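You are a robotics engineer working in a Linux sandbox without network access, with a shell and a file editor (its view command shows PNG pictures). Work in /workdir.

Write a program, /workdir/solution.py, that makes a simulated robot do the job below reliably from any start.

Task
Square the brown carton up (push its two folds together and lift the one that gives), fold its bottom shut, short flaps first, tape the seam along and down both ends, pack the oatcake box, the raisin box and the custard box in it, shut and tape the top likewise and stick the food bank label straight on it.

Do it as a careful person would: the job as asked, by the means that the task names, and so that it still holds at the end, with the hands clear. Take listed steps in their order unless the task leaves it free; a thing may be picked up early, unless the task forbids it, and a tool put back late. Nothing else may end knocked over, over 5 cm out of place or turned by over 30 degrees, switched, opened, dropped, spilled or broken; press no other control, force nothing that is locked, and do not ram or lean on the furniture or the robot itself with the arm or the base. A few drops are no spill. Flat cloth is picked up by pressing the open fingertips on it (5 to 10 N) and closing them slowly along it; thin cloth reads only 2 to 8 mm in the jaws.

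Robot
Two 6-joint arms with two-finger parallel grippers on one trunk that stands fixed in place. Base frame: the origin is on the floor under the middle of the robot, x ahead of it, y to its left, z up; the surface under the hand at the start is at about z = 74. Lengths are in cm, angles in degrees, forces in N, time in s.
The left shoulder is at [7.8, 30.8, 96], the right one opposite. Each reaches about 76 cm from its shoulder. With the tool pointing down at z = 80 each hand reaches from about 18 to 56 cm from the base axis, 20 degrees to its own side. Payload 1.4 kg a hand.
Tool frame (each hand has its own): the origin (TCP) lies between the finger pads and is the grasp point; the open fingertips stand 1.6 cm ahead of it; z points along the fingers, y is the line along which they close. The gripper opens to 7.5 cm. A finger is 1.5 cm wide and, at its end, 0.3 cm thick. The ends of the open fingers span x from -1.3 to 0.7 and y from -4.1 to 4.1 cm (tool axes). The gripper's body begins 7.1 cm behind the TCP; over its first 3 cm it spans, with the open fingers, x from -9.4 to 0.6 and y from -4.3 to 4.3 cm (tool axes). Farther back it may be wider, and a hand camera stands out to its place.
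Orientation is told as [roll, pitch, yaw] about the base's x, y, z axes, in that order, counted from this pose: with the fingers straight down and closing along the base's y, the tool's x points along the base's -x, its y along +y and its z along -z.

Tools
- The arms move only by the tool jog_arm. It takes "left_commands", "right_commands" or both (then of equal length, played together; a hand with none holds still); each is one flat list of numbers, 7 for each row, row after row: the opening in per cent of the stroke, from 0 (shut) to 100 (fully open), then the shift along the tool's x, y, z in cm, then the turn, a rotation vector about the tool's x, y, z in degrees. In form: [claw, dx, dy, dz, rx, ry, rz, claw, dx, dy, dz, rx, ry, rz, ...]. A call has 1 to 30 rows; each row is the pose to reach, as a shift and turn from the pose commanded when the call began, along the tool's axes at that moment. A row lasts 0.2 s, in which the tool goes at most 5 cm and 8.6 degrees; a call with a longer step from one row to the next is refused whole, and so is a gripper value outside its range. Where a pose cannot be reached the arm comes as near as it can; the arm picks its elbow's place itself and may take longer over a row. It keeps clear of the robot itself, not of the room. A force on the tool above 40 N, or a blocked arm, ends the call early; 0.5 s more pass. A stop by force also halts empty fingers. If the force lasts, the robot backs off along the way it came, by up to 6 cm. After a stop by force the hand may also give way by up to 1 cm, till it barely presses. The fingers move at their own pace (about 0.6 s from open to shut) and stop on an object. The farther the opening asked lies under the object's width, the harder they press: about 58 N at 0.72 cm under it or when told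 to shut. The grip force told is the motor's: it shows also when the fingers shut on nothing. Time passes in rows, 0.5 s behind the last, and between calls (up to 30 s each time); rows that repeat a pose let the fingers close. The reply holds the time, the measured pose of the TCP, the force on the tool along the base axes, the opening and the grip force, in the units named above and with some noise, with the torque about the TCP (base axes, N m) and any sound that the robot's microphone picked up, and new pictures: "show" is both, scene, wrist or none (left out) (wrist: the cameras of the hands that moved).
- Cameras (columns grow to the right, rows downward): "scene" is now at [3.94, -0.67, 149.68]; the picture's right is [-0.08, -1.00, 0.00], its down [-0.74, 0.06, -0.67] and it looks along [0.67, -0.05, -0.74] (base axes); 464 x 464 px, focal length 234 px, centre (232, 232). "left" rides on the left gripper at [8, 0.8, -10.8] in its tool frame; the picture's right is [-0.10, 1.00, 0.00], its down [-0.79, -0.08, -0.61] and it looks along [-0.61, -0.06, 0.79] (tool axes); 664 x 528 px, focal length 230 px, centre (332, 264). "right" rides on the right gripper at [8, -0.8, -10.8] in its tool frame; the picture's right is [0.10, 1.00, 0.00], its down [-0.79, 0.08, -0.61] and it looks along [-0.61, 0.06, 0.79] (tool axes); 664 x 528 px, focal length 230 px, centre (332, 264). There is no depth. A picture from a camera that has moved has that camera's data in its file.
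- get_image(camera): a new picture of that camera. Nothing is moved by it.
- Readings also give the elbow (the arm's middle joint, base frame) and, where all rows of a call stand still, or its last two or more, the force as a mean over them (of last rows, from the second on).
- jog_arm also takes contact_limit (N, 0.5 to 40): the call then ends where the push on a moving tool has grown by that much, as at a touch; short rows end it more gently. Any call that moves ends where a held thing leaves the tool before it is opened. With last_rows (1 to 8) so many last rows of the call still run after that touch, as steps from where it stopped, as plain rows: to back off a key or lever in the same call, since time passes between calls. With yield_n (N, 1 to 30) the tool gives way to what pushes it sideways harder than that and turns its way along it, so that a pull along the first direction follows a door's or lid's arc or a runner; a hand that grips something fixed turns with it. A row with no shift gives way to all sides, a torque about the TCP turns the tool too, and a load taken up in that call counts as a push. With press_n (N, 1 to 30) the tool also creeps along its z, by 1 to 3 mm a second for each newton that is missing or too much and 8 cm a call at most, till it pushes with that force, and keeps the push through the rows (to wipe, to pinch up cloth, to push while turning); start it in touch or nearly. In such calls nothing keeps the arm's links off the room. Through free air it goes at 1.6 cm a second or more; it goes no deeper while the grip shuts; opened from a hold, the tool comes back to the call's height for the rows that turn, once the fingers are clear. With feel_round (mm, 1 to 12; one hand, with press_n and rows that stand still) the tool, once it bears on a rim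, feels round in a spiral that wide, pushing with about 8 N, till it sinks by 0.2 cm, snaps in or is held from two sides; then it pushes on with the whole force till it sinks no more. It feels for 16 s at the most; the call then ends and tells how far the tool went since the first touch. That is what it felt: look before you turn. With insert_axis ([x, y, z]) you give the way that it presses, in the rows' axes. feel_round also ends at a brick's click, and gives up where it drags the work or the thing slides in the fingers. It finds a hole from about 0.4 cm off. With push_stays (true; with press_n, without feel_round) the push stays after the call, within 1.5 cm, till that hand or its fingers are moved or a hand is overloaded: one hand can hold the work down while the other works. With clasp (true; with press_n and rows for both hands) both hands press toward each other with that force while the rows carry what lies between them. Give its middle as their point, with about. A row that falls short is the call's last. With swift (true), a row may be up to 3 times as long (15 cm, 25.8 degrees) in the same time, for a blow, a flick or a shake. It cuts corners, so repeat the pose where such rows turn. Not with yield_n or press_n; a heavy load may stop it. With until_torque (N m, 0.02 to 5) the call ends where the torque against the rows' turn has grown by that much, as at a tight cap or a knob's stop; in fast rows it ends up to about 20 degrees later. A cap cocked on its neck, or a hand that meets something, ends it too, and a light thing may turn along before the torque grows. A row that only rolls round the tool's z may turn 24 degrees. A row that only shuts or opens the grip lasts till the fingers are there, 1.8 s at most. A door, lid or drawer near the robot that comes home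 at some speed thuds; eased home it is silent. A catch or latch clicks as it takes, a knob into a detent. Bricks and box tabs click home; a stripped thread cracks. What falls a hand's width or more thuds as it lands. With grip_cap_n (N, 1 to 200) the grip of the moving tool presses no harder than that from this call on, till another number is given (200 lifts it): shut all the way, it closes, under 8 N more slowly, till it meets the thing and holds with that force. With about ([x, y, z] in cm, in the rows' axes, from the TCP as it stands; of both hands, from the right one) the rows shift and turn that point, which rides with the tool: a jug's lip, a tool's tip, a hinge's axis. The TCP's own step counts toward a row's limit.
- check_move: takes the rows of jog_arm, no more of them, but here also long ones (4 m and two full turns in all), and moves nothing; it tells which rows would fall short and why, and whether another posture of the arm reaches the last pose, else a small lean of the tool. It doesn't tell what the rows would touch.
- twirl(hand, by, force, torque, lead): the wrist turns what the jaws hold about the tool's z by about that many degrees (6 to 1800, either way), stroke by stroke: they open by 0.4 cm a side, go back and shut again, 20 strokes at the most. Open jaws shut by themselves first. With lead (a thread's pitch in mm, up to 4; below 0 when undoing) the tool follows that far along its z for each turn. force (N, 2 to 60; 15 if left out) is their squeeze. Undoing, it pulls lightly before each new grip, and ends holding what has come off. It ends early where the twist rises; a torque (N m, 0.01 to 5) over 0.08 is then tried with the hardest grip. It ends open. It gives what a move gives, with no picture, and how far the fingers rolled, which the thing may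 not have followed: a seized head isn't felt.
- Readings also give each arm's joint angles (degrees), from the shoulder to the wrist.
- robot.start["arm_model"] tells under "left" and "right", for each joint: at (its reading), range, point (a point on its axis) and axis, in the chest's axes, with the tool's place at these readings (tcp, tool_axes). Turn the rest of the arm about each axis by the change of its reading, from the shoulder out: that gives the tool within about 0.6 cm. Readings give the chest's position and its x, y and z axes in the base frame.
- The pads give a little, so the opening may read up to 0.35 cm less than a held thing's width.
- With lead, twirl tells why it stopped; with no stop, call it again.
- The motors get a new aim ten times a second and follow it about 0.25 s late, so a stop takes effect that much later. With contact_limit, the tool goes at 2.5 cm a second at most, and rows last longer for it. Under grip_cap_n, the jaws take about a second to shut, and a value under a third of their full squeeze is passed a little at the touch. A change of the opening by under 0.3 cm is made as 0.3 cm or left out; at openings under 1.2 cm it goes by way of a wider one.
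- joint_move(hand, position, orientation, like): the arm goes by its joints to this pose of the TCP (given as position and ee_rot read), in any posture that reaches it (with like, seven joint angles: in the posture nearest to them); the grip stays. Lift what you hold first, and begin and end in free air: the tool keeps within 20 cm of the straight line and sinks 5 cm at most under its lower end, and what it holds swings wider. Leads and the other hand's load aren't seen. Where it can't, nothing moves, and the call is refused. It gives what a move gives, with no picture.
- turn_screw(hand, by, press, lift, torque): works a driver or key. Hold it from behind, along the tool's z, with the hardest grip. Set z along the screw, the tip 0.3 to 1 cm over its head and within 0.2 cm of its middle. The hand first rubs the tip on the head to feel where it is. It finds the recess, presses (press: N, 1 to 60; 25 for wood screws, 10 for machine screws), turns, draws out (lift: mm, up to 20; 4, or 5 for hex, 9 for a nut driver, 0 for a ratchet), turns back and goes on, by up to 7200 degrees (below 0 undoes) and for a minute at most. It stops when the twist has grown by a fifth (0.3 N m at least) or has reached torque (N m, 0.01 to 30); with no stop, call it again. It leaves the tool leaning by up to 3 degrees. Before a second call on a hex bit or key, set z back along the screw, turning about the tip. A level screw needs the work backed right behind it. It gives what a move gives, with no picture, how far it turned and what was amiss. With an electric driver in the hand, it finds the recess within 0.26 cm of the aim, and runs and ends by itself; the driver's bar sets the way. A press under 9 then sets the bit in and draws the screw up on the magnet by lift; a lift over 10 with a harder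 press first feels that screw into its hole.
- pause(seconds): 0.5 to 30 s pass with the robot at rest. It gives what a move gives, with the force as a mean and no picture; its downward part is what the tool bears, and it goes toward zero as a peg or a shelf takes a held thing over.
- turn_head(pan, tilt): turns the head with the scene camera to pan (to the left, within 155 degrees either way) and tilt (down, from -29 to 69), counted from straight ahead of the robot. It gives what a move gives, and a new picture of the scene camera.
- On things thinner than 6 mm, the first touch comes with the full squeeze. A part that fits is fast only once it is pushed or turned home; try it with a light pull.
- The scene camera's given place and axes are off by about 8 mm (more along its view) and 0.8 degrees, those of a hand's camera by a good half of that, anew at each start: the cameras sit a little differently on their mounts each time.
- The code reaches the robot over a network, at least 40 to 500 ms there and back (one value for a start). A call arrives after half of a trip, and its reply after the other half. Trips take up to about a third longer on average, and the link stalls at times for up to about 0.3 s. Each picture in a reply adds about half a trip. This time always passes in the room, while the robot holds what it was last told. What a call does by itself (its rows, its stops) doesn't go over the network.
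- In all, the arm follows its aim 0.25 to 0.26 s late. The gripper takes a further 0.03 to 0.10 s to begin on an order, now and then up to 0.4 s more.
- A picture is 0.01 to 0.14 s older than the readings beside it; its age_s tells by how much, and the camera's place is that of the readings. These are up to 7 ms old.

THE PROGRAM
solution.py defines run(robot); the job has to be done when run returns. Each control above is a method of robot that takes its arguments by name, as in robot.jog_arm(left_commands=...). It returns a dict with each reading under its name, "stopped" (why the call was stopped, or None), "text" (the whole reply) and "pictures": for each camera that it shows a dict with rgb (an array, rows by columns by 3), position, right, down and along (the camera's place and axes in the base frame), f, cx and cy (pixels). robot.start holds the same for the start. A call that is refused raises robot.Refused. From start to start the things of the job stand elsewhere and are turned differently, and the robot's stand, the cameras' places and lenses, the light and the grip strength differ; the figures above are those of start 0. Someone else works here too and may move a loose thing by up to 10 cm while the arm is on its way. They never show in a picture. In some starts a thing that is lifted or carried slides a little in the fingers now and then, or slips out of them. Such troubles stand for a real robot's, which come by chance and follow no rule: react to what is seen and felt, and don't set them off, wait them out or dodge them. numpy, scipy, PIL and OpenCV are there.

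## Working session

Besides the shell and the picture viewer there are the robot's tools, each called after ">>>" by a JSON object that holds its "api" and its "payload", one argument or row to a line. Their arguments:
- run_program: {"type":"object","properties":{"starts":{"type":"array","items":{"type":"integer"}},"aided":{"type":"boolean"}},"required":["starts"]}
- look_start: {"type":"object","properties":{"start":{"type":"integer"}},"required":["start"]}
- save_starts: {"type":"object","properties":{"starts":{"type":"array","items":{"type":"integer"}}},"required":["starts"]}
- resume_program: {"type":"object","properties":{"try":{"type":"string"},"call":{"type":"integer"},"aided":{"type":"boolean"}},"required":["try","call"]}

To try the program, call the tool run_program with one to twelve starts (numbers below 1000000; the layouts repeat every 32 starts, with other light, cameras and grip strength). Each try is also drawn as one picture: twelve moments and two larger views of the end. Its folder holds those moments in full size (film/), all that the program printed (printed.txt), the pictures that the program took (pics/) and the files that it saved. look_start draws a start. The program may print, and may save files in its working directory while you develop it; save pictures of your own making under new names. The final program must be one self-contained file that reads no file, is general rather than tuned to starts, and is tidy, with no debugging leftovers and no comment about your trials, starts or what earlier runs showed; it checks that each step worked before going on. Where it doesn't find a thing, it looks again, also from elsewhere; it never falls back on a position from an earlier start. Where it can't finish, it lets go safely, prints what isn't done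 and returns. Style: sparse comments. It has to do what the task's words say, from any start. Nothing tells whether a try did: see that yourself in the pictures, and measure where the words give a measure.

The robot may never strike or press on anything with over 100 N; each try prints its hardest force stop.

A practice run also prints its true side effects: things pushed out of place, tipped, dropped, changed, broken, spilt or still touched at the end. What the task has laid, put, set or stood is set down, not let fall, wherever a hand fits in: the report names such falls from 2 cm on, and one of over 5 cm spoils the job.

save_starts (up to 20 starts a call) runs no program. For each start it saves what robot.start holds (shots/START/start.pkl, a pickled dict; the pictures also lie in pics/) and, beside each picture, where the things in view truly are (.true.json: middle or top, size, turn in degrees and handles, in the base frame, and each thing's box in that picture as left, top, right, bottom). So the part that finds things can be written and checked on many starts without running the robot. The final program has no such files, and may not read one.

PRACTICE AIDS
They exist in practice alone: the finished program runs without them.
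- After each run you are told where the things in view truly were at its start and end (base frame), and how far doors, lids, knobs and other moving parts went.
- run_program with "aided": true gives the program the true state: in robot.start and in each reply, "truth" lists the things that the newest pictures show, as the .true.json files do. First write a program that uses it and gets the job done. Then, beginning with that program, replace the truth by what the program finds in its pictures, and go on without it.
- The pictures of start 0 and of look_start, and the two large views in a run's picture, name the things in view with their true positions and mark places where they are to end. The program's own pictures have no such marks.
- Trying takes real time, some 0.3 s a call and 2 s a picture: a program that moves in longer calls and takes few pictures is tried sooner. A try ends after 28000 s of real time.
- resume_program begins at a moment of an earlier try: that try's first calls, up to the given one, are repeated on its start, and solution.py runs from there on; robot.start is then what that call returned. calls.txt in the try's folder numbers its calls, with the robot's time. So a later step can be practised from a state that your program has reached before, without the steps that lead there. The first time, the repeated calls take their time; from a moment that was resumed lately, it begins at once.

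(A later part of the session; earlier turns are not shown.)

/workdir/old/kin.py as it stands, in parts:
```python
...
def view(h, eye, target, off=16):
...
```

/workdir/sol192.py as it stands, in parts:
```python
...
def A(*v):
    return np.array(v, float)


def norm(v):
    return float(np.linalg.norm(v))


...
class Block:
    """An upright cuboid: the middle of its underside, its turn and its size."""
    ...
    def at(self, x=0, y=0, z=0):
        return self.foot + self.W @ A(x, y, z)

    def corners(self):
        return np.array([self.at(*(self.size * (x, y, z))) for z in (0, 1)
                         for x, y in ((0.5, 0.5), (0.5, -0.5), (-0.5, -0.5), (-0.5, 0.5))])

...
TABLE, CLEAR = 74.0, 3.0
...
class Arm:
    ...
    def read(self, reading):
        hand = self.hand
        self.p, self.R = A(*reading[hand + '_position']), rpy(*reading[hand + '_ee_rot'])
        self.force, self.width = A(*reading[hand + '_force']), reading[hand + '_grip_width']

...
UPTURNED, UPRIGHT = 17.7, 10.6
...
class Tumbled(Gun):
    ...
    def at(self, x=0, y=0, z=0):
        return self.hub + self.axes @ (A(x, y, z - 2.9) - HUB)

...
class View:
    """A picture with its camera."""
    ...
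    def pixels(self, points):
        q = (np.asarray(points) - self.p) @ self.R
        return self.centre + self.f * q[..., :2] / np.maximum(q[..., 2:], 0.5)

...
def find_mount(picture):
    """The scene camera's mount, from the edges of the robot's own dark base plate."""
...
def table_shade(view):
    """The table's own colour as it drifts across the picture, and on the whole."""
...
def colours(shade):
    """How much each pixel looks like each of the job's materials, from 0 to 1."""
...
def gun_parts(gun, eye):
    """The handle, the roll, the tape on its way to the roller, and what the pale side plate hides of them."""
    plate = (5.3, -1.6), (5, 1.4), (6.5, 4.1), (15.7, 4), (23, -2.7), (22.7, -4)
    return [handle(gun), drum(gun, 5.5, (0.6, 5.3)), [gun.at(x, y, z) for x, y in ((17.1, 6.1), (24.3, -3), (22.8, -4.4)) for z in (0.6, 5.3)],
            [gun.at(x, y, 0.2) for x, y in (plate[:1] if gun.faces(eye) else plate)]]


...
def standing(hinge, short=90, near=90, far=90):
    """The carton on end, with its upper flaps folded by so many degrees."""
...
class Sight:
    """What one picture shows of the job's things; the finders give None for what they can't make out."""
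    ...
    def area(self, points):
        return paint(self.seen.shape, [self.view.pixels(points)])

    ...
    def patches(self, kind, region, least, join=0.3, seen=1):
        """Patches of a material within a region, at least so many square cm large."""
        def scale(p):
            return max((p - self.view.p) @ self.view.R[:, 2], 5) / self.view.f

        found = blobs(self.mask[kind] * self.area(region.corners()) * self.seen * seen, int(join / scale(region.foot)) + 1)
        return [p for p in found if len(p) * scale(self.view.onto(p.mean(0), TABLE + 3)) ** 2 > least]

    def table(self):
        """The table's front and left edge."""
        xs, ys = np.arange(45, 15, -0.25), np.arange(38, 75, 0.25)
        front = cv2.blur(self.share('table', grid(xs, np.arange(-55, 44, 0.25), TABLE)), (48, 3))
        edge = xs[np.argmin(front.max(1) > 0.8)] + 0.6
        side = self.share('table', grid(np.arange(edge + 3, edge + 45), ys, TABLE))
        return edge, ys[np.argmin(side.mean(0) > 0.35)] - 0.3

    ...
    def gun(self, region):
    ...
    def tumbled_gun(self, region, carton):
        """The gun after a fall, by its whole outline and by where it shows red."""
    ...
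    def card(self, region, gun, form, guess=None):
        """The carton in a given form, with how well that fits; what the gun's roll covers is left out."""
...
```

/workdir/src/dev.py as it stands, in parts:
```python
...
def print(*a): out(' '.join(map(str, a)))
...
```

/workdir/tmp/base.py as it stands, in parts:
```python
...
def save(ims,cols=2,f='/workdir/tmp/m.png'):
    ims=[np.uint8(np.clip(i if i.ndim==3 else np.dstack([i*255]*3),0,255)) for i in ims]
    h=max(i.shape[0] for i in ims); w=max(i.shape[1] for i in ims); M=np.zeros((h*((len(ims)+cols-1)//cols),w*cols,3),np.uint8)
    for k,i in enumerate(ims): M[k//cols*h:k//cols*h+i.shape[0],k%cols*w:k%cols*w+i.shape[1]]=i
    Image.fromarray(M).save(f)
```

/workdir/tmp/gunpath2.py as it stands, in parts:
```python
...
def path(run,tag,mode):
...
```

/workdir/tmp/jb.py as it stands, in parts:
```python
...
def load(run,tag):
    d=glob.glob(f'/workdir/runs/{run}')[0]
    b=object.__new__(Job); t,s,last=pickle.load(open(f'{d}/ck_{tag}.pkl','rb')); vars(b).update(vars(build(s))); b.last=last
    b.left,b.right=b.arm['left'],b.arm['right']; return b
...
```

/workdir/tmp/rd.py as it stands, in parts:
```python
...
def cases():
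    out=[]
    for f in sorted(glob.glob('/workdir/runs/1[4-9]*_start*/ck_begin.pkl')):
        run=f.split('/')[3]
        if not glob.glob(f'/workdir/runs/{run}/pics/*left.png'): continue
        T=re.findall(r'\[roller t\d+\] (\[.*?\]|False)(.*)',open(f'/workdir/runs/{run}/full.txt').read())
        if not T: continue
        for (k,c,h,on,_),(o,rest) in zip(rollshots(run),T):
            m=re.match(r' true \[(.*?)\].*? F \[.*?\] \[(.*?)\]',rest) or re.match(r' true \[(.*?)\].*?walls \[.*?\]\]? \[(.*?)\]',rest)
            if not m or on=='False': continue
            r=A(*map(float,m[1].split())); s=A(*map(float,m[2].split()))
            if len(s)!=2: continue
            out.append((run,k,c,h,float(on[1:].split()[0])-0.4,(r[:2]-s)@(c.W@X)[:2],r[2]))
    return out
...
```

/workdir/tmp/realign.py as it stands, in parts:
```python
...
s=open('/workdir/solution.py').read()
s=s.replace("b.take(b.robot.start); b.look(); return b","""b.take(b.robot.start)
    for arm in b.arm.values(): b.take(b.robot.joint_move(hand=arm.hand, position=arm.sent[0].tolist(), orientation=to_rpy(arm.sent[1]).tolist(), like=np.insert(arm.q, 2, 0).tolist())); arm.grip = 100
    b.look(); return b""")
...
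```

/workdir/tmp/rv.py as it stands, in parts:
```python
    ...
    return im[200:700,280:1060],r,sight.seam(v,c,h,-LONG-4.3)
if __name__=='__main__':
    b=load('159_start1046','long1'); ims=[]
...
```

View /workdir/tmp/m.png

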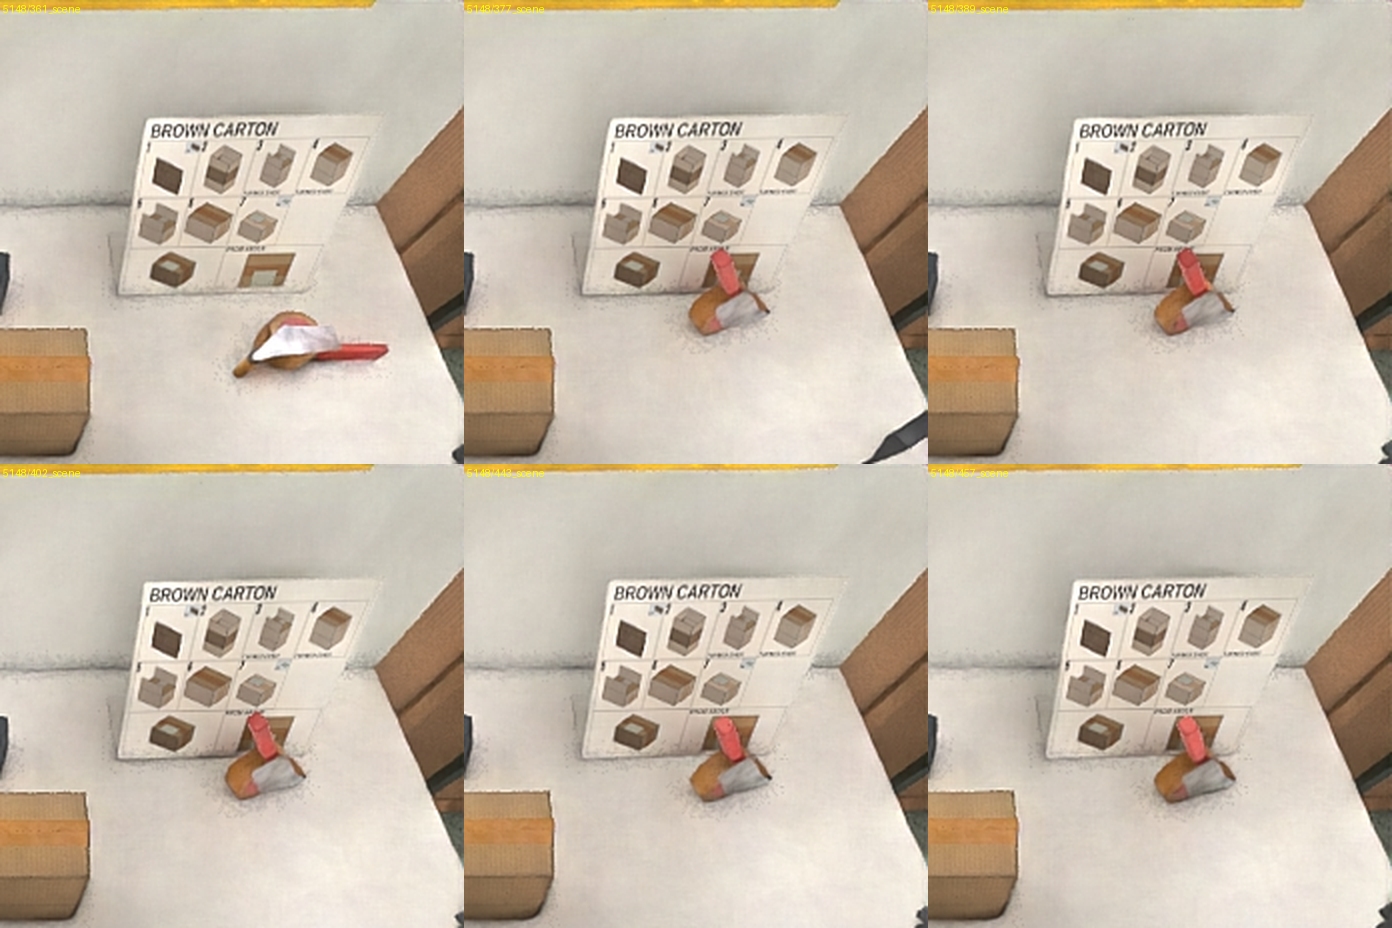

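```bash
cd /workdir && cat tmp/lab.py; grep -n "tumbled_gun" -B22 -A22 src/job.py | sed -n 1,90p; sed -n 236,286p src/eyes.py
```

```text
import sys,glob,os,json,pickle; sys.path.insert(0,'/workdir')
from sol185 import *
from PIL import Image
def pic(f):
    d=json.load(open(f[:-4]+'.json')); d['rgb']=np.array(Image.open(f).convert('RGB')); return d
out=[]
for d in sorted(sum((glob.glob(f'/workdir/runs/{r}_start*') for r in sys.argv[1:]),[])):
    if 'labelled' not in open(d+'/printed.txt').read(): continue
    P=sorted(glob.glob(d+'/pics/*.png'),key=lambda f:int(os.path.basename(f).split('_')[0]))[3:]
    C=[l.split() for l in open(d+'/calls.txt') if l[0].isdigit()]
    N=[int(c[0]) for c in C if c[3] in('get_image','turn_head')]
    mount=find_mount(pic(P[0]))
    def sight(f):
        v=View(pic(f),mount); return Sight(v,table_shade(v)[0])
    e,s_=sight(P[1]).table(); top=Block((e+26,s_-63,TABLE),0,(52,126,5)); F=standing(UPRIGHT)
    k=max(i for i in range(1,len(P)-1) if 'scene' in P[i] and 'scene' not in P[i-1] and 'scene' in P[i+1] and 7<=N[i+1]-N[i]<=16 and i<len(P)-3 and 'scene' in P[i+2])
    hand=P[k-1].split('_')[-1][:-4]; s=SIDE[hand]
    def card(f):
        S=sight(f); return S,S.card(top,S.gun(top),F)
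    c0=card(P[k-2])[1]; S,c1=card(P[-1])
    hover=Block(c0.at(-2.5,5*s,UPRIGHT+.2),c0.yaw,LABEL); end=Block(hover.at(0,-5.5*s,3),hover.yaw,LABEL)
    seen=sight(P[k]).label_end(end,s); L=S.stuck_label(c1,Block(c1.at(z=UPRIGHT+.2),c1.yaw,LABEL))
    if not seen: print(d,'none'); continue
    o=c0.W.T@(seen.foot-end.foot); p=c1.W.T@(L.foot-c1.foot)
    out.append((d.split('/')[-1],P[k],s,c0.yaw,wrap(seen.yaw-c0.yaw,90),o[0],o[1],c1.yaw,wrap(L.yaw-c1.yaw,180),p[0],p[1]))
pickle.dump(out,open('/workdir/tmp/lab.pkl','wb'))
for r in sorted(out,key=lambda r:(r[2],r[8])): print(r[0][-4:],r[2],' '.join(f'{v:.1f}' for v in (r[8],r[9])),end=' | ')
66-        for hand in HANDS:
67-            if found is None:
68-                self.travel(**{hand: LOOKOUT[hand]})
69-                found = finder(self.peer(hand))
70-                self.rest()
71-        if found is None:
72-            raise Trouble(f'the {name} is not to be seen as it should be')
73-        return found
74-
75-    def survey(self):
76-        self.rest()
77-        self.look()
78-        for name in BOXES:
79-            if name not in self.packed:
80-                self.things[name] = self.seek(name, lambda sight: sight.box(name, self.top))
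81-        self.find_gun()
82-        self.find_label(self.label is None)
83-        note(self, 'survey')
84-
85-    def find_gun(self):
86-        def finder(sight):
87-            gun = None if self.fallen else sight.gun(self.top)
88:            return gun or self.gun_home and sight.tumbled_gun(Block((self.edge + 23, -35, TABLE), 0, (46, 80, 5)), self.things['carton'])
89-
90-        self.things['gun'] = self.seek('tape gun', finder)
91-        self.fallen = isinstance(self.things['gun'], Tumbled)
92-
93-    def find_label(self, needed):
94-        def finder(sight):
95-            return sight.label(Block((self.edge + 36, self.side - 50, TABLE), 0, (36, 100, 5)))
96-
97-        self.label = self.seek('label', finder) if needed else finder(self.sight) or self.label
98-        self.things['feeder'] = Block(self.label.at(1.4), self.label.yaw, (14.2, 12, 7.6))
99-
100-    def likeliest(self, sight, forms, guesses=()):
101-        fits = [(sight.card(self.top, self.things.get('gun'), form, guess), form) for form, guess in zip_longest(forms, guesses)]
102-        return max((f for f in fits if f[0] and f[0].fit > (0.8 if f[1] is LYING_FORM else 0.88)), key=lambda f: f[0].fit, default=None)
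103-
104-    def find_carton(self, *forms):
105-        """Surveys the table and finds the carton in the form it last had, or in the likeliest of those given."""
106-        self.survey()
107-        self.things['carton'], self.form = self.seek('carton', lambda sight: self.likeliest(sight, forms or [self.form]))
108-        note(self, 'carton')
109-        return self.things['carton']
110-
    def parts(x, y, yaw):
        body = Block((x, y, TABLE), wrap(yaw, 180), (2 * WIDE - 0.1, 2 * LONG - 0.1, hinge + 0.2))
        flaps = [[body.at(s * (WIDE - r * sin(a)), v, hinge + r * cos(a)) for v in (-11, 11) for r in (0, FLAP)] for s, a in ((1, far), (-1, near))]
        flaps += [[body.at(u, s * (LONG - r * sin(short)), hinge + r * cos(short)) for u in (-7.5, 7.5) for r in (0, 7)] for s in (1, -1)]
        return [body.corners(), *flaps]

    return Form(A(2 * WIDE + 0.4, 2 * LONG + 0.4, hinge + max(FLAP * cos(min(near, far)), 0.3)), parts)


def limp_parts(x, y, yaw, skew):
    """The carton on end with all its flaps out, when nothing holds it square."""
    body = Block((x, y, TABLE), yaw, TUBE)
    return [[corner(body, skew, u, v) + Z * z for u in (1, -1) for v in (1, -1) for z in (0, UPTURNED + FLAP - 0.2)]]


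FLAT_FORM, LYING_FORM = Form(FLAT, cuboid(FLAT - (0.1, 0.4, 0.3))), Form(LYING, turns=range(-45, 46, 15))
TUBE_FORM = Form(TUBE, tube_parts, range(-30, 31, 15), [(a,) for a in (30, 60, 90)])
LIMP_FORM = Form(standing(UPTURNED, 0, 0, 0).size, limp_parts, more=[(0,), (20,), (-20,)])


def unfolded(carton, form):
    """The outline that a flat or opened carton has when flat, and how far its wall stands up."""
    return (carton, 0) if form is FLAT_FORM else (Block(carton.at(0, -7.6), carton.yaw, FLAT), carton.angle)


class Sight:
    """What one picture shows of the job's things; the finders give None for what they can't make out."""

    def __init__(self, view, white, arms=()):
        self.view, self.shade = view, view.rgb / np.float32(white)
        self.mask = colours(self.shade)
        self.seen = np.ones(view.rgb.shape[:2], np.uint8)
        for *centre, radius in arms:
            depth = (A(*centre) - view.p) @ view.R[:, 2]
            if depth > radius:
                cv2.circle(self.seen, tuple(map(int, view.pixels(A(*centre)))), int(view.f * (radius + 0.7) / depth + 1), 0, -1)

    def area(self, points):
        return paint(self.seen.shape, [self.view.pixels(points)])

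    def share(self, kind, points):
        return sample(self.mask[kind], self.view.pixels(np.array(points)))

    def patches(self, kind, region, least, join=0.3, seen=1):
        """Patches of a material within a region, at least so many square cm large."""
        def scale(p):
            return max((p - self.view.p) @ self.view.R[:, 2], 5) / self.view.f

        found = blobs(self.mask[kind] * self.area(region.corners()) * self.seen * seen, int(join / scale(region.foot)) + 1)
        return [p for p in found if len(p) * scale(self.view.onto(p.mean(0), TABLE + 3)) ** 2 > least]
```

```bash
cd /workdir && cat > tmp/tg.py <<'E'
import sys,glob,os,json,importlib; sys.path.insert(0,'/workdir')
M=importlib.import_module(os.environ.get('SOL','sol192')); globals().update(vars(M))
from PIL import Image
def pic(f):
    d=json.load(open(f[:-4]+'.json')); d['rgb']=np.array(Image.open(f).convert('RGB')); return d
ims=[]
for a in sys.argv[1:]:
    run,st,names=a.split('/'); d=f'/workdir/runs/{run}_start{st}'
    P=sorted(glob.glob(d+'/pics/*.png'),key=lambda f:int(os.path.basename(f).split('_')[0]))[3:]
    mount=find_mount(pic(P[0]))
    def sight(f):
        v=View(pic(f),mount); return Sight(v,table_shade(v)[0])
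    e,s_=sight(P[1]).table()
    for n in names.split(','):
        S=sight(f'{d}/pics/{n}_scene.png'); car=Block((40,0,TABLE),0,(16,23,18))
        reg=Block((e+23,-35,TABLE),0,(46,80,5))
        g=S.tumbled_gun(reg,car)
        print(st,n,'edge',e,g and (g.lie,g.foot.round(1),round(g.yaw),round(g.fit,2)))
        k=4; im=cv2.resize(S.view.rgb.astype(np.uint8),None,fx=k,fy=k,interpolation=cv2.INTER_CUBIC)
        mk=cv2.resize(np.dstack([S.mask['red'],S.mask['card'],S.area(reg.corners())*0.4]).__mul__(255).astype(np.uint8),None,fx=k,fy=k,interpolation=cv2.INTER_NEAREST)
        if g:
            for part in gun_parts(g,S.view.p):
                px=((S.view.pixels(np.array(part))+.5)*k).astype(np.int32)
                for i in (im,mk): cv2.polylines(i,[cv2.convexHull(px)],True,(0,255,255),1)
            c=(S.view.pixels(g.hub)*k).astype(int)
        else: c=A(1400,650).astype(int)
        c=np.clip(c,170,464*k-170)
        ims.append(np.vstack([i[c[1]-170:c[1]+170,c[0]-170:c[0]+170] for i in (im,mk)]))
Image.fromarray(np.hstack(ims)).save('/workdir/tmp/m.png')
E
python3 tmp/tg.py 192/5148/361,377,402,457
```

```text
5148 361 edge 22.85 ((180, 0), array([ 54.9, -56.9,  74. ]), 91, np.float64(1.0))
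5148 377 edge 22.85 None
5148 402 edge 22.85 None
5148 457 edge 22.85 ((90, -129), array([ 60.3, -48.5,  74. ]), 140, np.float64(0.82))
```

View /workdir/tmp/m.png

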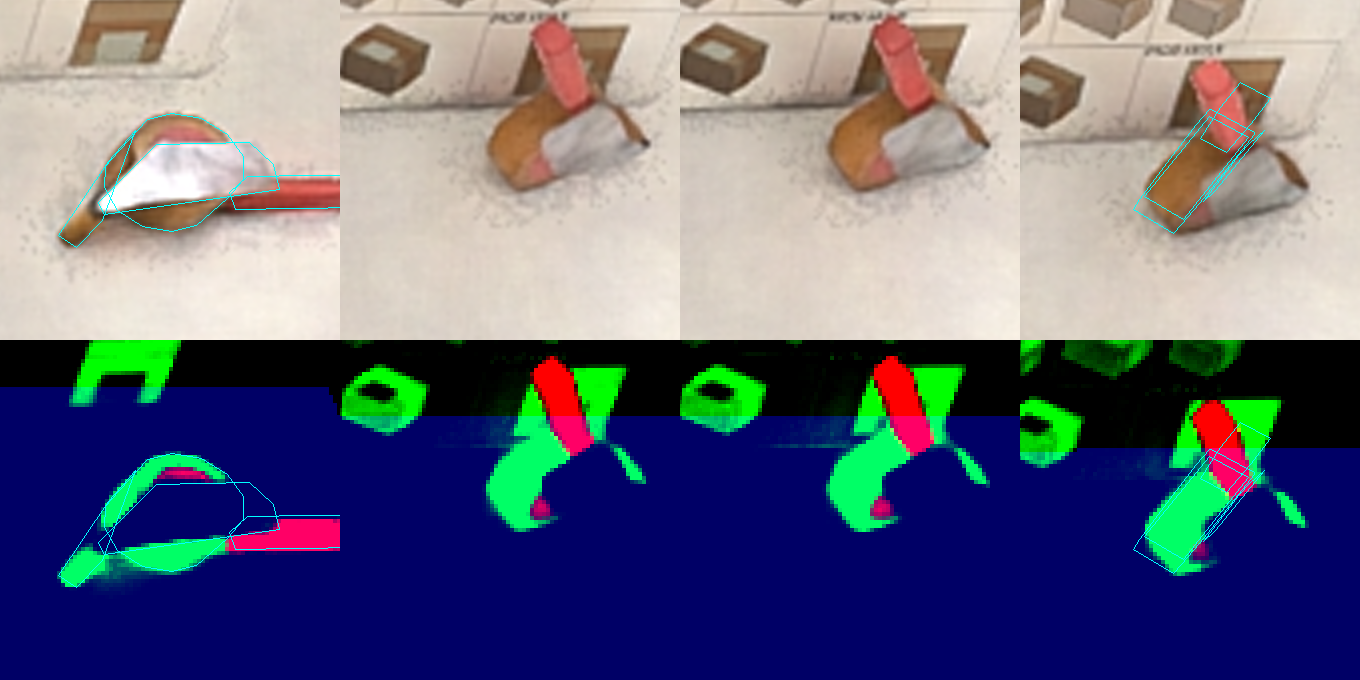

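```bash
cd /workdir && grep -n "^def colours" -A32 src/eyes.py; grep -n "^def match" -A45 src/eyes.py; sed -n 30,74p src/job.py; grep -l -E "tape_end: (an arm|missed|the tape gun|.*slipped out)|stow_gun:|fetch" runs/*/printed.txt | tr '\n' ' '
```

```text
100:def colours(shade):
101-    """How much each pixel looks like each of the job's materials, from 0 to 1."""
102-    r, g, b = np.moveaxis(shade, -1, 0)
103-    total = r + g + b + 0.25
104-    red, yellow = (r - g) / total, (g - b) / total
105-    warm = ramp(red + yellow, 0.02, 0.115) * ramp(yellow - 0.25 * red, -0.01, 0.015)
106-    raisin = ramp(yellow - red, 0.04, 0.1) * ramp(yellow, 0.04, 0.09)
107-    return {'oatcake box': ramp(-red - yellow, 0.03, 0.11) * ramp(-yellow, 0.01, 0.04),
108-            'raisin box': raisin,
109-            'custard box': ramp(red, 0.02, 0.07) * ramp(-yellow - 0.1 * red, -0.005, 0.012),
110-            'red': ramp(red - yellow, 0.07, 0.16) * ramp(yellow + 0.12 * red, -0.005, 0.012),
111-            'card': warm * (1 - raisin),
112-            'warmth': red + yellow,
113-            'light': r + g + b,
114-            'dark': ramp(total, 3, 1.4) * ramp(red + yellow, 0.04, 0.02),
115-            'table': ramp(total, 2.5, 2.9) * ramp(np.abs(red) + np.abs(yellow), 0.04, 0.025) * ramp(red, -0.02, -0.008)}
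116-
117-
118-def blobs(mask, join=1):
119-    """The pixels of each patch in a mask, largest first."""
120-    solid = np.uint8(mask > 0.5)
121-    count, labels = cv2.connectedComponents(cv2.dilate(solid, np.ones((join, join), np.uint8)))
122-    return sorted((np.argwhere((labels == i) & (solid > 0))[:, ::-1] for i in range(1, count)), key=len, reverse=True)
123-
124-
125-def fingers(shade):
126-    return np.uint8((shade.max(2) < 0.5) & (np.abs(colours(shade)['warmth'] - 0.01) < 0.075))
127-
128-
129-def find_hand_mount(picture, white, arm):
130-    """How a hand's camera sits off its given place, from the tips of the open fingers."""
131-    view = View(picture)
132-    dark = cv2.medianBlur(fingers(cv2.blur(view.rgb, (3, 3)) / np.float32(white)), 5)
150:def match(view, mask, model, starts, steps, seen, holes=0):
151-    """Moves a model of convex solids until its outline fits a mask; returns its numbers and the share that fits."""
152-    pixels = np.vstack([view.pixels(solid) for start in starts for solid in model(*start)])
153-    margin = max(np.ptp(pixels, axis=0).max() * 0.3, 8)
154-    low = np.int32(np.clip(pixels.min(0) - margin, 0, A(*mask.shape[::-1]) - 2))
155-    high = np.int32(np.maximum(pixels.max(0) + margin, low + 2))
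156-    window = np.s_[low[1]:high[1], low[0]:high[0]]
157-    zoom = int(np.clip(380 / (high - low).max(), 1, 6))
158-    gain = (2 * mask[window] - 1) * seen[window]
159-    gain = cv2.resize(cv2.GaussianBlur(np.float32(gain), (0, 0), 0.9), None, fx=zoom, fy=zoom)
160-
161-    def cover(numbers):
162-        return paint(gain.shape, [view.pixels(solid) - low for solid in model(*numbers)], zoom, holes)
163-
164-    def score(numbers):
165-        canvas = cover(numbers)
166-        return cv2.mean(gain, canvas)[0] * cv2.countNonZero(canvas)
167-
168-    def climb(numbers, sizes):
169-        best = score(numbers)
170-        for size in sizes:
171-            for _ in range(12):
172-                moves = [numbers + s * size * step for step in np.diag(steps) for s in (1, -1)]
173-                moves += [(a + b) - numbers for a, b in combinations(sorted(moves, key=score)[-3:], 2)]
174-                top, move = max(((score(m), m) for m in moves), key=lambda m: m[0])
175-                if top <= best:
176-                    break
177-                best, numbers = top, move
178-        return best, numbers
179-
180-    rough = sorted((A(*start) for start in starts), key=score)[-3:]
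181-    numbers = climb(max((climb(start, (1, 0.5)) for start in rough), key=lambda m: m[0])[1], (0.25, 0.12, 0.06))[1]
182-    inside, patch = cover(numbers) > 0, gain > 0
183-    return numbers, (inside & patch).sum() / max((inside & (gain < 0) | patch).sum(), 1)
184-
185-
186-def filled(mask, pixels):
187-    """A patch with its print and its holes filled in."""
188-    hull = paint(mask.shape, [pixels])
189-    return np.maximum(mask * cv2.dilate(hull, np.ones((3, 3), np.uint8)), cv2.erode(hull, np.ones((3, 3), np.uint8)))
190-
191-
192-def cuboid(size):
193-    return lambda x, y, yaw: [Block((x, y, TABLE), yaw, size - A(0.5, 0.5, 0)).corners()]
194-
195-

    def one(self, hand, aims, **options):
        self.go(**{hand: aims}, **options)

    def both(self, aims, **options):
        self.go(*map(aims, HANDS), **options)

    def leave(self, hand):
        way, self.arm[hand].way_out = self.arm[hand].way_out, []
        self.one(hand, way, step=1.5)

    def wait(self, seconds):
        self.take(self.robot.pause(seconds=seconds))

    def look(self):
        view = View(self.robot.get_image(camera='scene')['pictures']['scene'], self.mount['scene'])
        arms = np.vstack([self.shape(h, ik(h, arm.p, arm.R)[0]) for h, arm in self.arm.items()])
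        self.sight = Sight(view, table_shade(view)[0], arms)
        return self.sight

    def peer(self, hand):
        """A look through a hand's camera, with the dark fingers left out."""
        sight = Sight(View(self.robot.get_image(camera=hand)['pictures'][hand], self.mount[hand]), self.white[hand])
        arm = self.arm[hand]
        wedge = sight.area([arm.point(A(0.7, s * (arm.width / 2 + y), z)) for s in (1, -1) for y, z in ((1, 2.4), (6, -6), (6, -13))])
        sight.seen = 1 - cv2.dilate(cv2.medianBlur(fingers(sight.shade), 15), KERNEL) * wedge
        return sight

    def seek(self, name, finder):
        """Finds a thing in the newest picture, or else from other places."""
        found = finder(self.sight)
        for pan, tilt in ((25, 62), (-25, 62)):
            if found is None:
                self.take(self.robot.turn_head(pan=pan, tilt=tilt))
                found = finder(self.look())
                self.take(self.robot.turn_head(**HEAD))
        for hand in HANDS:
            if found is None:
                self.travel(**{hand: LOOKOUT[hand]})
                found = finder(self.peer(hand))
                self.rest()
        if found is None:
            raise Trouble(f'the {name} is not to be seen as it should be')
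        return found

runs/081_start27/printed.txt runs/089_start0/printed.txt runs/096_start0/printed.txt runs/101_start18/printed.txt runs/101_start22/printed.txt runs/101_start26/printed.txt runs/101_start5/printed.txt runs/108_start21/printed.txt runs/119_start17/printed.txt runs/119_start22/printed.txt runs/124_start12/printed.txt runs/127_start11/printed.txt runs/127_start15/printed.txt runs/127_start4/printed.txt runs/134_start11/printed.txt runs/135_start11/printed.txt runs/136_start11/printed.txt runs/137_start11/printed.txt runs/139_start11/printed.txt runs/140_start11/printed.txt runs/141_start11/printed.txt runs/142_start12/printed.txt runs/142_start16/printed.txt runs/142_start18/printed.txt runs/142_start23/printed.txt runs/144_start23/printed.txt runs/144_start47/printed.txt runs/147_start66/printed.txt runs/147_start74/printed.txt runs/147_start84/printed.txt runs/147_start94/printed.txt runs/154_start65/printed.txt runs/154_start75/printed.txt runs/154_start79/printed.txt runs/154_start85/printed.txt runs/158_start1026/printed.txt runs/158_start1029/printed.txt runs/158_start1046/printed.txt runs/159_start1026/printed.txt runs/159_start1046/printed.txt runs/159_start1049/printed.txt runs/159_start1053/printed.txt runs/167_start1046/printed.txt runs/167_start2050/printed.txt runs/167_start2061/printed.txt runs/167_start2070/printed.txt runs/167_start2077/printed.txt runs/169_start3090/printed.txt runs/173_start3076/printed.txt runs/173_start3081/printed.txt runs/173_start3085/printed.txt runs/180_start3092/printed.txt runs/180_start3096/printed.txt runs/180_start3099/printed.txt runs/180_start3102/printed.txt runs/180_start3107/printed.txt runs/180_start3117/printed.txt runs/180_start3118/printed.txt runs/183_start3102/printed.txt runs/184_start4097/printed.txt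 runs/184_start4098/printed.txt runs/185_start4112/printed.txt runs/185_start4113/printed.txt runs/185_start4116/printed.txt runs/185_start4117/printed.txt runs/185_start4118/printed.txt runs/185_start4119/printed.txt runs/189_start4111/printed.txt runs/189_start4118/printed.txt runs/189_start4122/printed.txt runs/189_start4125/printed.txt runs/189_start4126/printed.txt runs/192_start5124/printed.txt runs/192_start5137/printed.txt runs/192_start5140/printed.txt runs/192_start5148/printed.txt 
```

```bash
cd /workdir && cat > tmp/tgset.py <<'E'
import sys,glob,os,json,pickle,re; sys.path.insert(0,'/workdir')
from sol192 import *
from PIL import Image
from multiprocessing import Pool
def pic(f):
    d=json.load(open(f[:-4]+'.json')); d['rgb']=np.array(Image.open(f).convert('RGB')); return d
def one(d):
    cv2.setNumThreads(1)
    P=sorted(glob.glob(d+'/pics/*.png'),key=lambda f:int(os.path.basename(f).split('_')[0]))[3:]
    if len(P)<60: return []
    try:
        mount=find_mount(pic(P[0])); v=View(pic(P[1]),mount); white=table_shade(v)[0]; S=Sight(v,white); e,s_=S.table()
    except Exception as x: return []
    top=Block((e+26,s_-63,TABLE),0,(52,126,5)); out=[]; last=None; ref=None
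    reg=S.area(Block((e+23,-45,TABLE),0,(46,64,20)).corners())
    for f in P[1:]:
        if 'scene' not in f: continue
        p=pic(f)
        if ref is None: ref=p
        if norm(A(*p['along'])-ref['along'])>0.02: continue
        if np.abs(p['rgb'][225:300,330:].astype(int)-ref['rgb'][225:300,330:]).mean()>22: continue
        red=(colours(p['rgb']/np.float32(white))['red']>0.5)&(reg>0)
        if last is not None and (red&last).sum()>0.6*(red|last).sum(): continue
        last=red; v=View(p,mount); S=Sight(v,table_shade(v)[0])
        if not S.gun(top): out.append((f,mount,e))
    return out
if __name__=='__main__':
    D=[d for d in sorted(glob.glob('/workdir/runs/1[4-9]*_start*')) if int(d.split('/')[-1][:3])>=147 and re.search('tape_end: (an arm|missed|the tape gun|.*slipped out)|stow_gun:|fetch',open(d+'/printed.txt').read())]
    R=sum(Pool(2).map(one,D,1),[]); pickle.dump(R,open('/workdir/tmp/tgset.pkl','wb')); print(len(R),[r[0][14:].replace('_start','/').replace('/pics','').replace('_scene.png','') for r in R])
E
time python3 tmp/tgset.py
```

```text
65 ['147/74/616', '147/74/632', '147/84/430', '147/84/723', '154/79/695', '154/85/301', '154/85/368', '154/85/382', '154/85/393', '154/85/528', '154/85/614', '158/1029/273', '158/1029/290', '159/1046/311', '167/1046/353', '167/2061/255', '167/2061/270', '167/2061/280', '167/2061/296', '167/2061/308', '167/2061/323', '167/2061/489', '167/2070/748', '167/2077/362', '173/3085/659', '173/3085/674', '180/3096/729', '180/3099/258', '180/3099/266', '180/3099/275', '180/3099/330', '180/3099/345', '180/3099/433', '180/3099/686', '180/3099/696', '180/3107/284', '183/3102/802', '184/4097/286', '184/4098/733', '185/4116/301', '185/4116/316', '185/4116/332', '185/4116/772', '185/4116/775', '185/4116/784', '185/4116/796',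 '185/4116/811', '185/4116/822', '185/4116/838', '185/4119/431', '185/4119/751', '185/4119/767', '185/4119/781', '185/4119/791', '185/4119/801', '189/4122/338', '189/4122/351', '189/4125/764', '189/4125/778', '189/4125/788', '189/4125/803', '189/4125/819', '192/5148/339', '192/5148/361', '192/5148/377']
real	1m29.073s
user	1m38.040s
sys	0m6.365s
```

```bash
cd /workdir && cat > tmp/tg2.py <<'E'
import sys,glob,os,json,importlib,pickle,time; sys.path.insert(0,'/workdir')
M=importlib.import_module(os.environ.get('SOL','sol192')); globals().update({k:v for k,v in vars(M).items() if k[0]!='_'})
from PIL import Image
from multiprocessing import Pool
def pic(f):
    d=json.load(open(f[:-4]+'.json')); d['rgb']=np.array(Image.open(f).convert('RGB')); return d
def one(a):
    cv2.setNumThreads(1)
    i,(f,mount,e)=a; v=View(pic(f),mount); S=Sight(v,table_shade(v)[0])
    cf=f'/workdir/tmp/tgc_{i}.pkl'
    if os.path.exists(cf): c=pickle.load(open(cf,'rb'))
    else:
        cs=[S.card(Block((e+20,5,TABLE),0,(40,44,5)),None,standing(h)) for h in (UPRIGHT,UPTURNED)]
        c=max((c for c in cs if c),key=lambda c:c.fit); c=(c.foot,c.yaw,c.size); pickle.dump(c,open(cf,'wb'))
    t=time.time(); reg=Block((e+23,-35,TABLE),0,(46,80,5)); g=S.tumbled_gun(reg,Block(*c)); t=time.time()-t
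    k=2; im=cv2.resize(v.rgb.astype(np.uint8),None,fx=k,fy=k,interpolation=cv2.INTER_CUBIC)
    if g:
        for part in gun_parts(g,v.p)[:3]:
            cv2.polylines(im,[cv2.convexHull(((v.pixels(np.array(part))+.5)*k).astype(np.int32))],True,(0,255,255),1)
        c=(v.pixels(g.at(9,0,3))*k).astype(int)
    else:
        p=S.patches('red',reg,3); c=(p[0].mean(0)*k if p else A(700,350)).astype(int)
    c=np.clip(c,80,464*k-80); im=im[c[1]-80:c[1]+80,c[0]-80:c[0]+80].copy()
    cv2.putText(im,f'{i} '+(f'{g.lie} {g.fit:.2f}' if g else 'None'),(2,12),0,0.42,(0,0,200),1)
    return im,(i,g and (g.lie,g.foot[:2].round(1).tolist(),round(g.yaw),round(float(g.fit),2)),round(t,1))
R=list(enumerate(pickle.load(open('/workdir/tmp/tgset.pkl','rb'))))
if sys.argv[1:]: R=[R[int(i)] for i in sys.argv[1:]]
O=Pool(2).map(one,R,1); ims=[o[0] for o in O]; n=min(10,len(ims)); ims+=[ims[0]*0]*(-len(ims)%n)
Image.fromarray(np.vstack([np.hstack(ims[i:i+n]) for i in range(0,len(ims),n)])).save('/workdir/tmp/m.png')
pickle.dump([o[1] for o in O],open('/workdir/tmp/tg_%s.pkl'%M.__name__,'wb')); print('time',np.mean([o[1][2] for o in O]))
if sys.argv[1:]: print(*[o[1] for o in O],sep='\n')
E
time python3 tmp/tg2.py
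```

```text
time 1.2969230769230768
real	0m52.674s
user	1m35.256s
sys	0m0.268s
```

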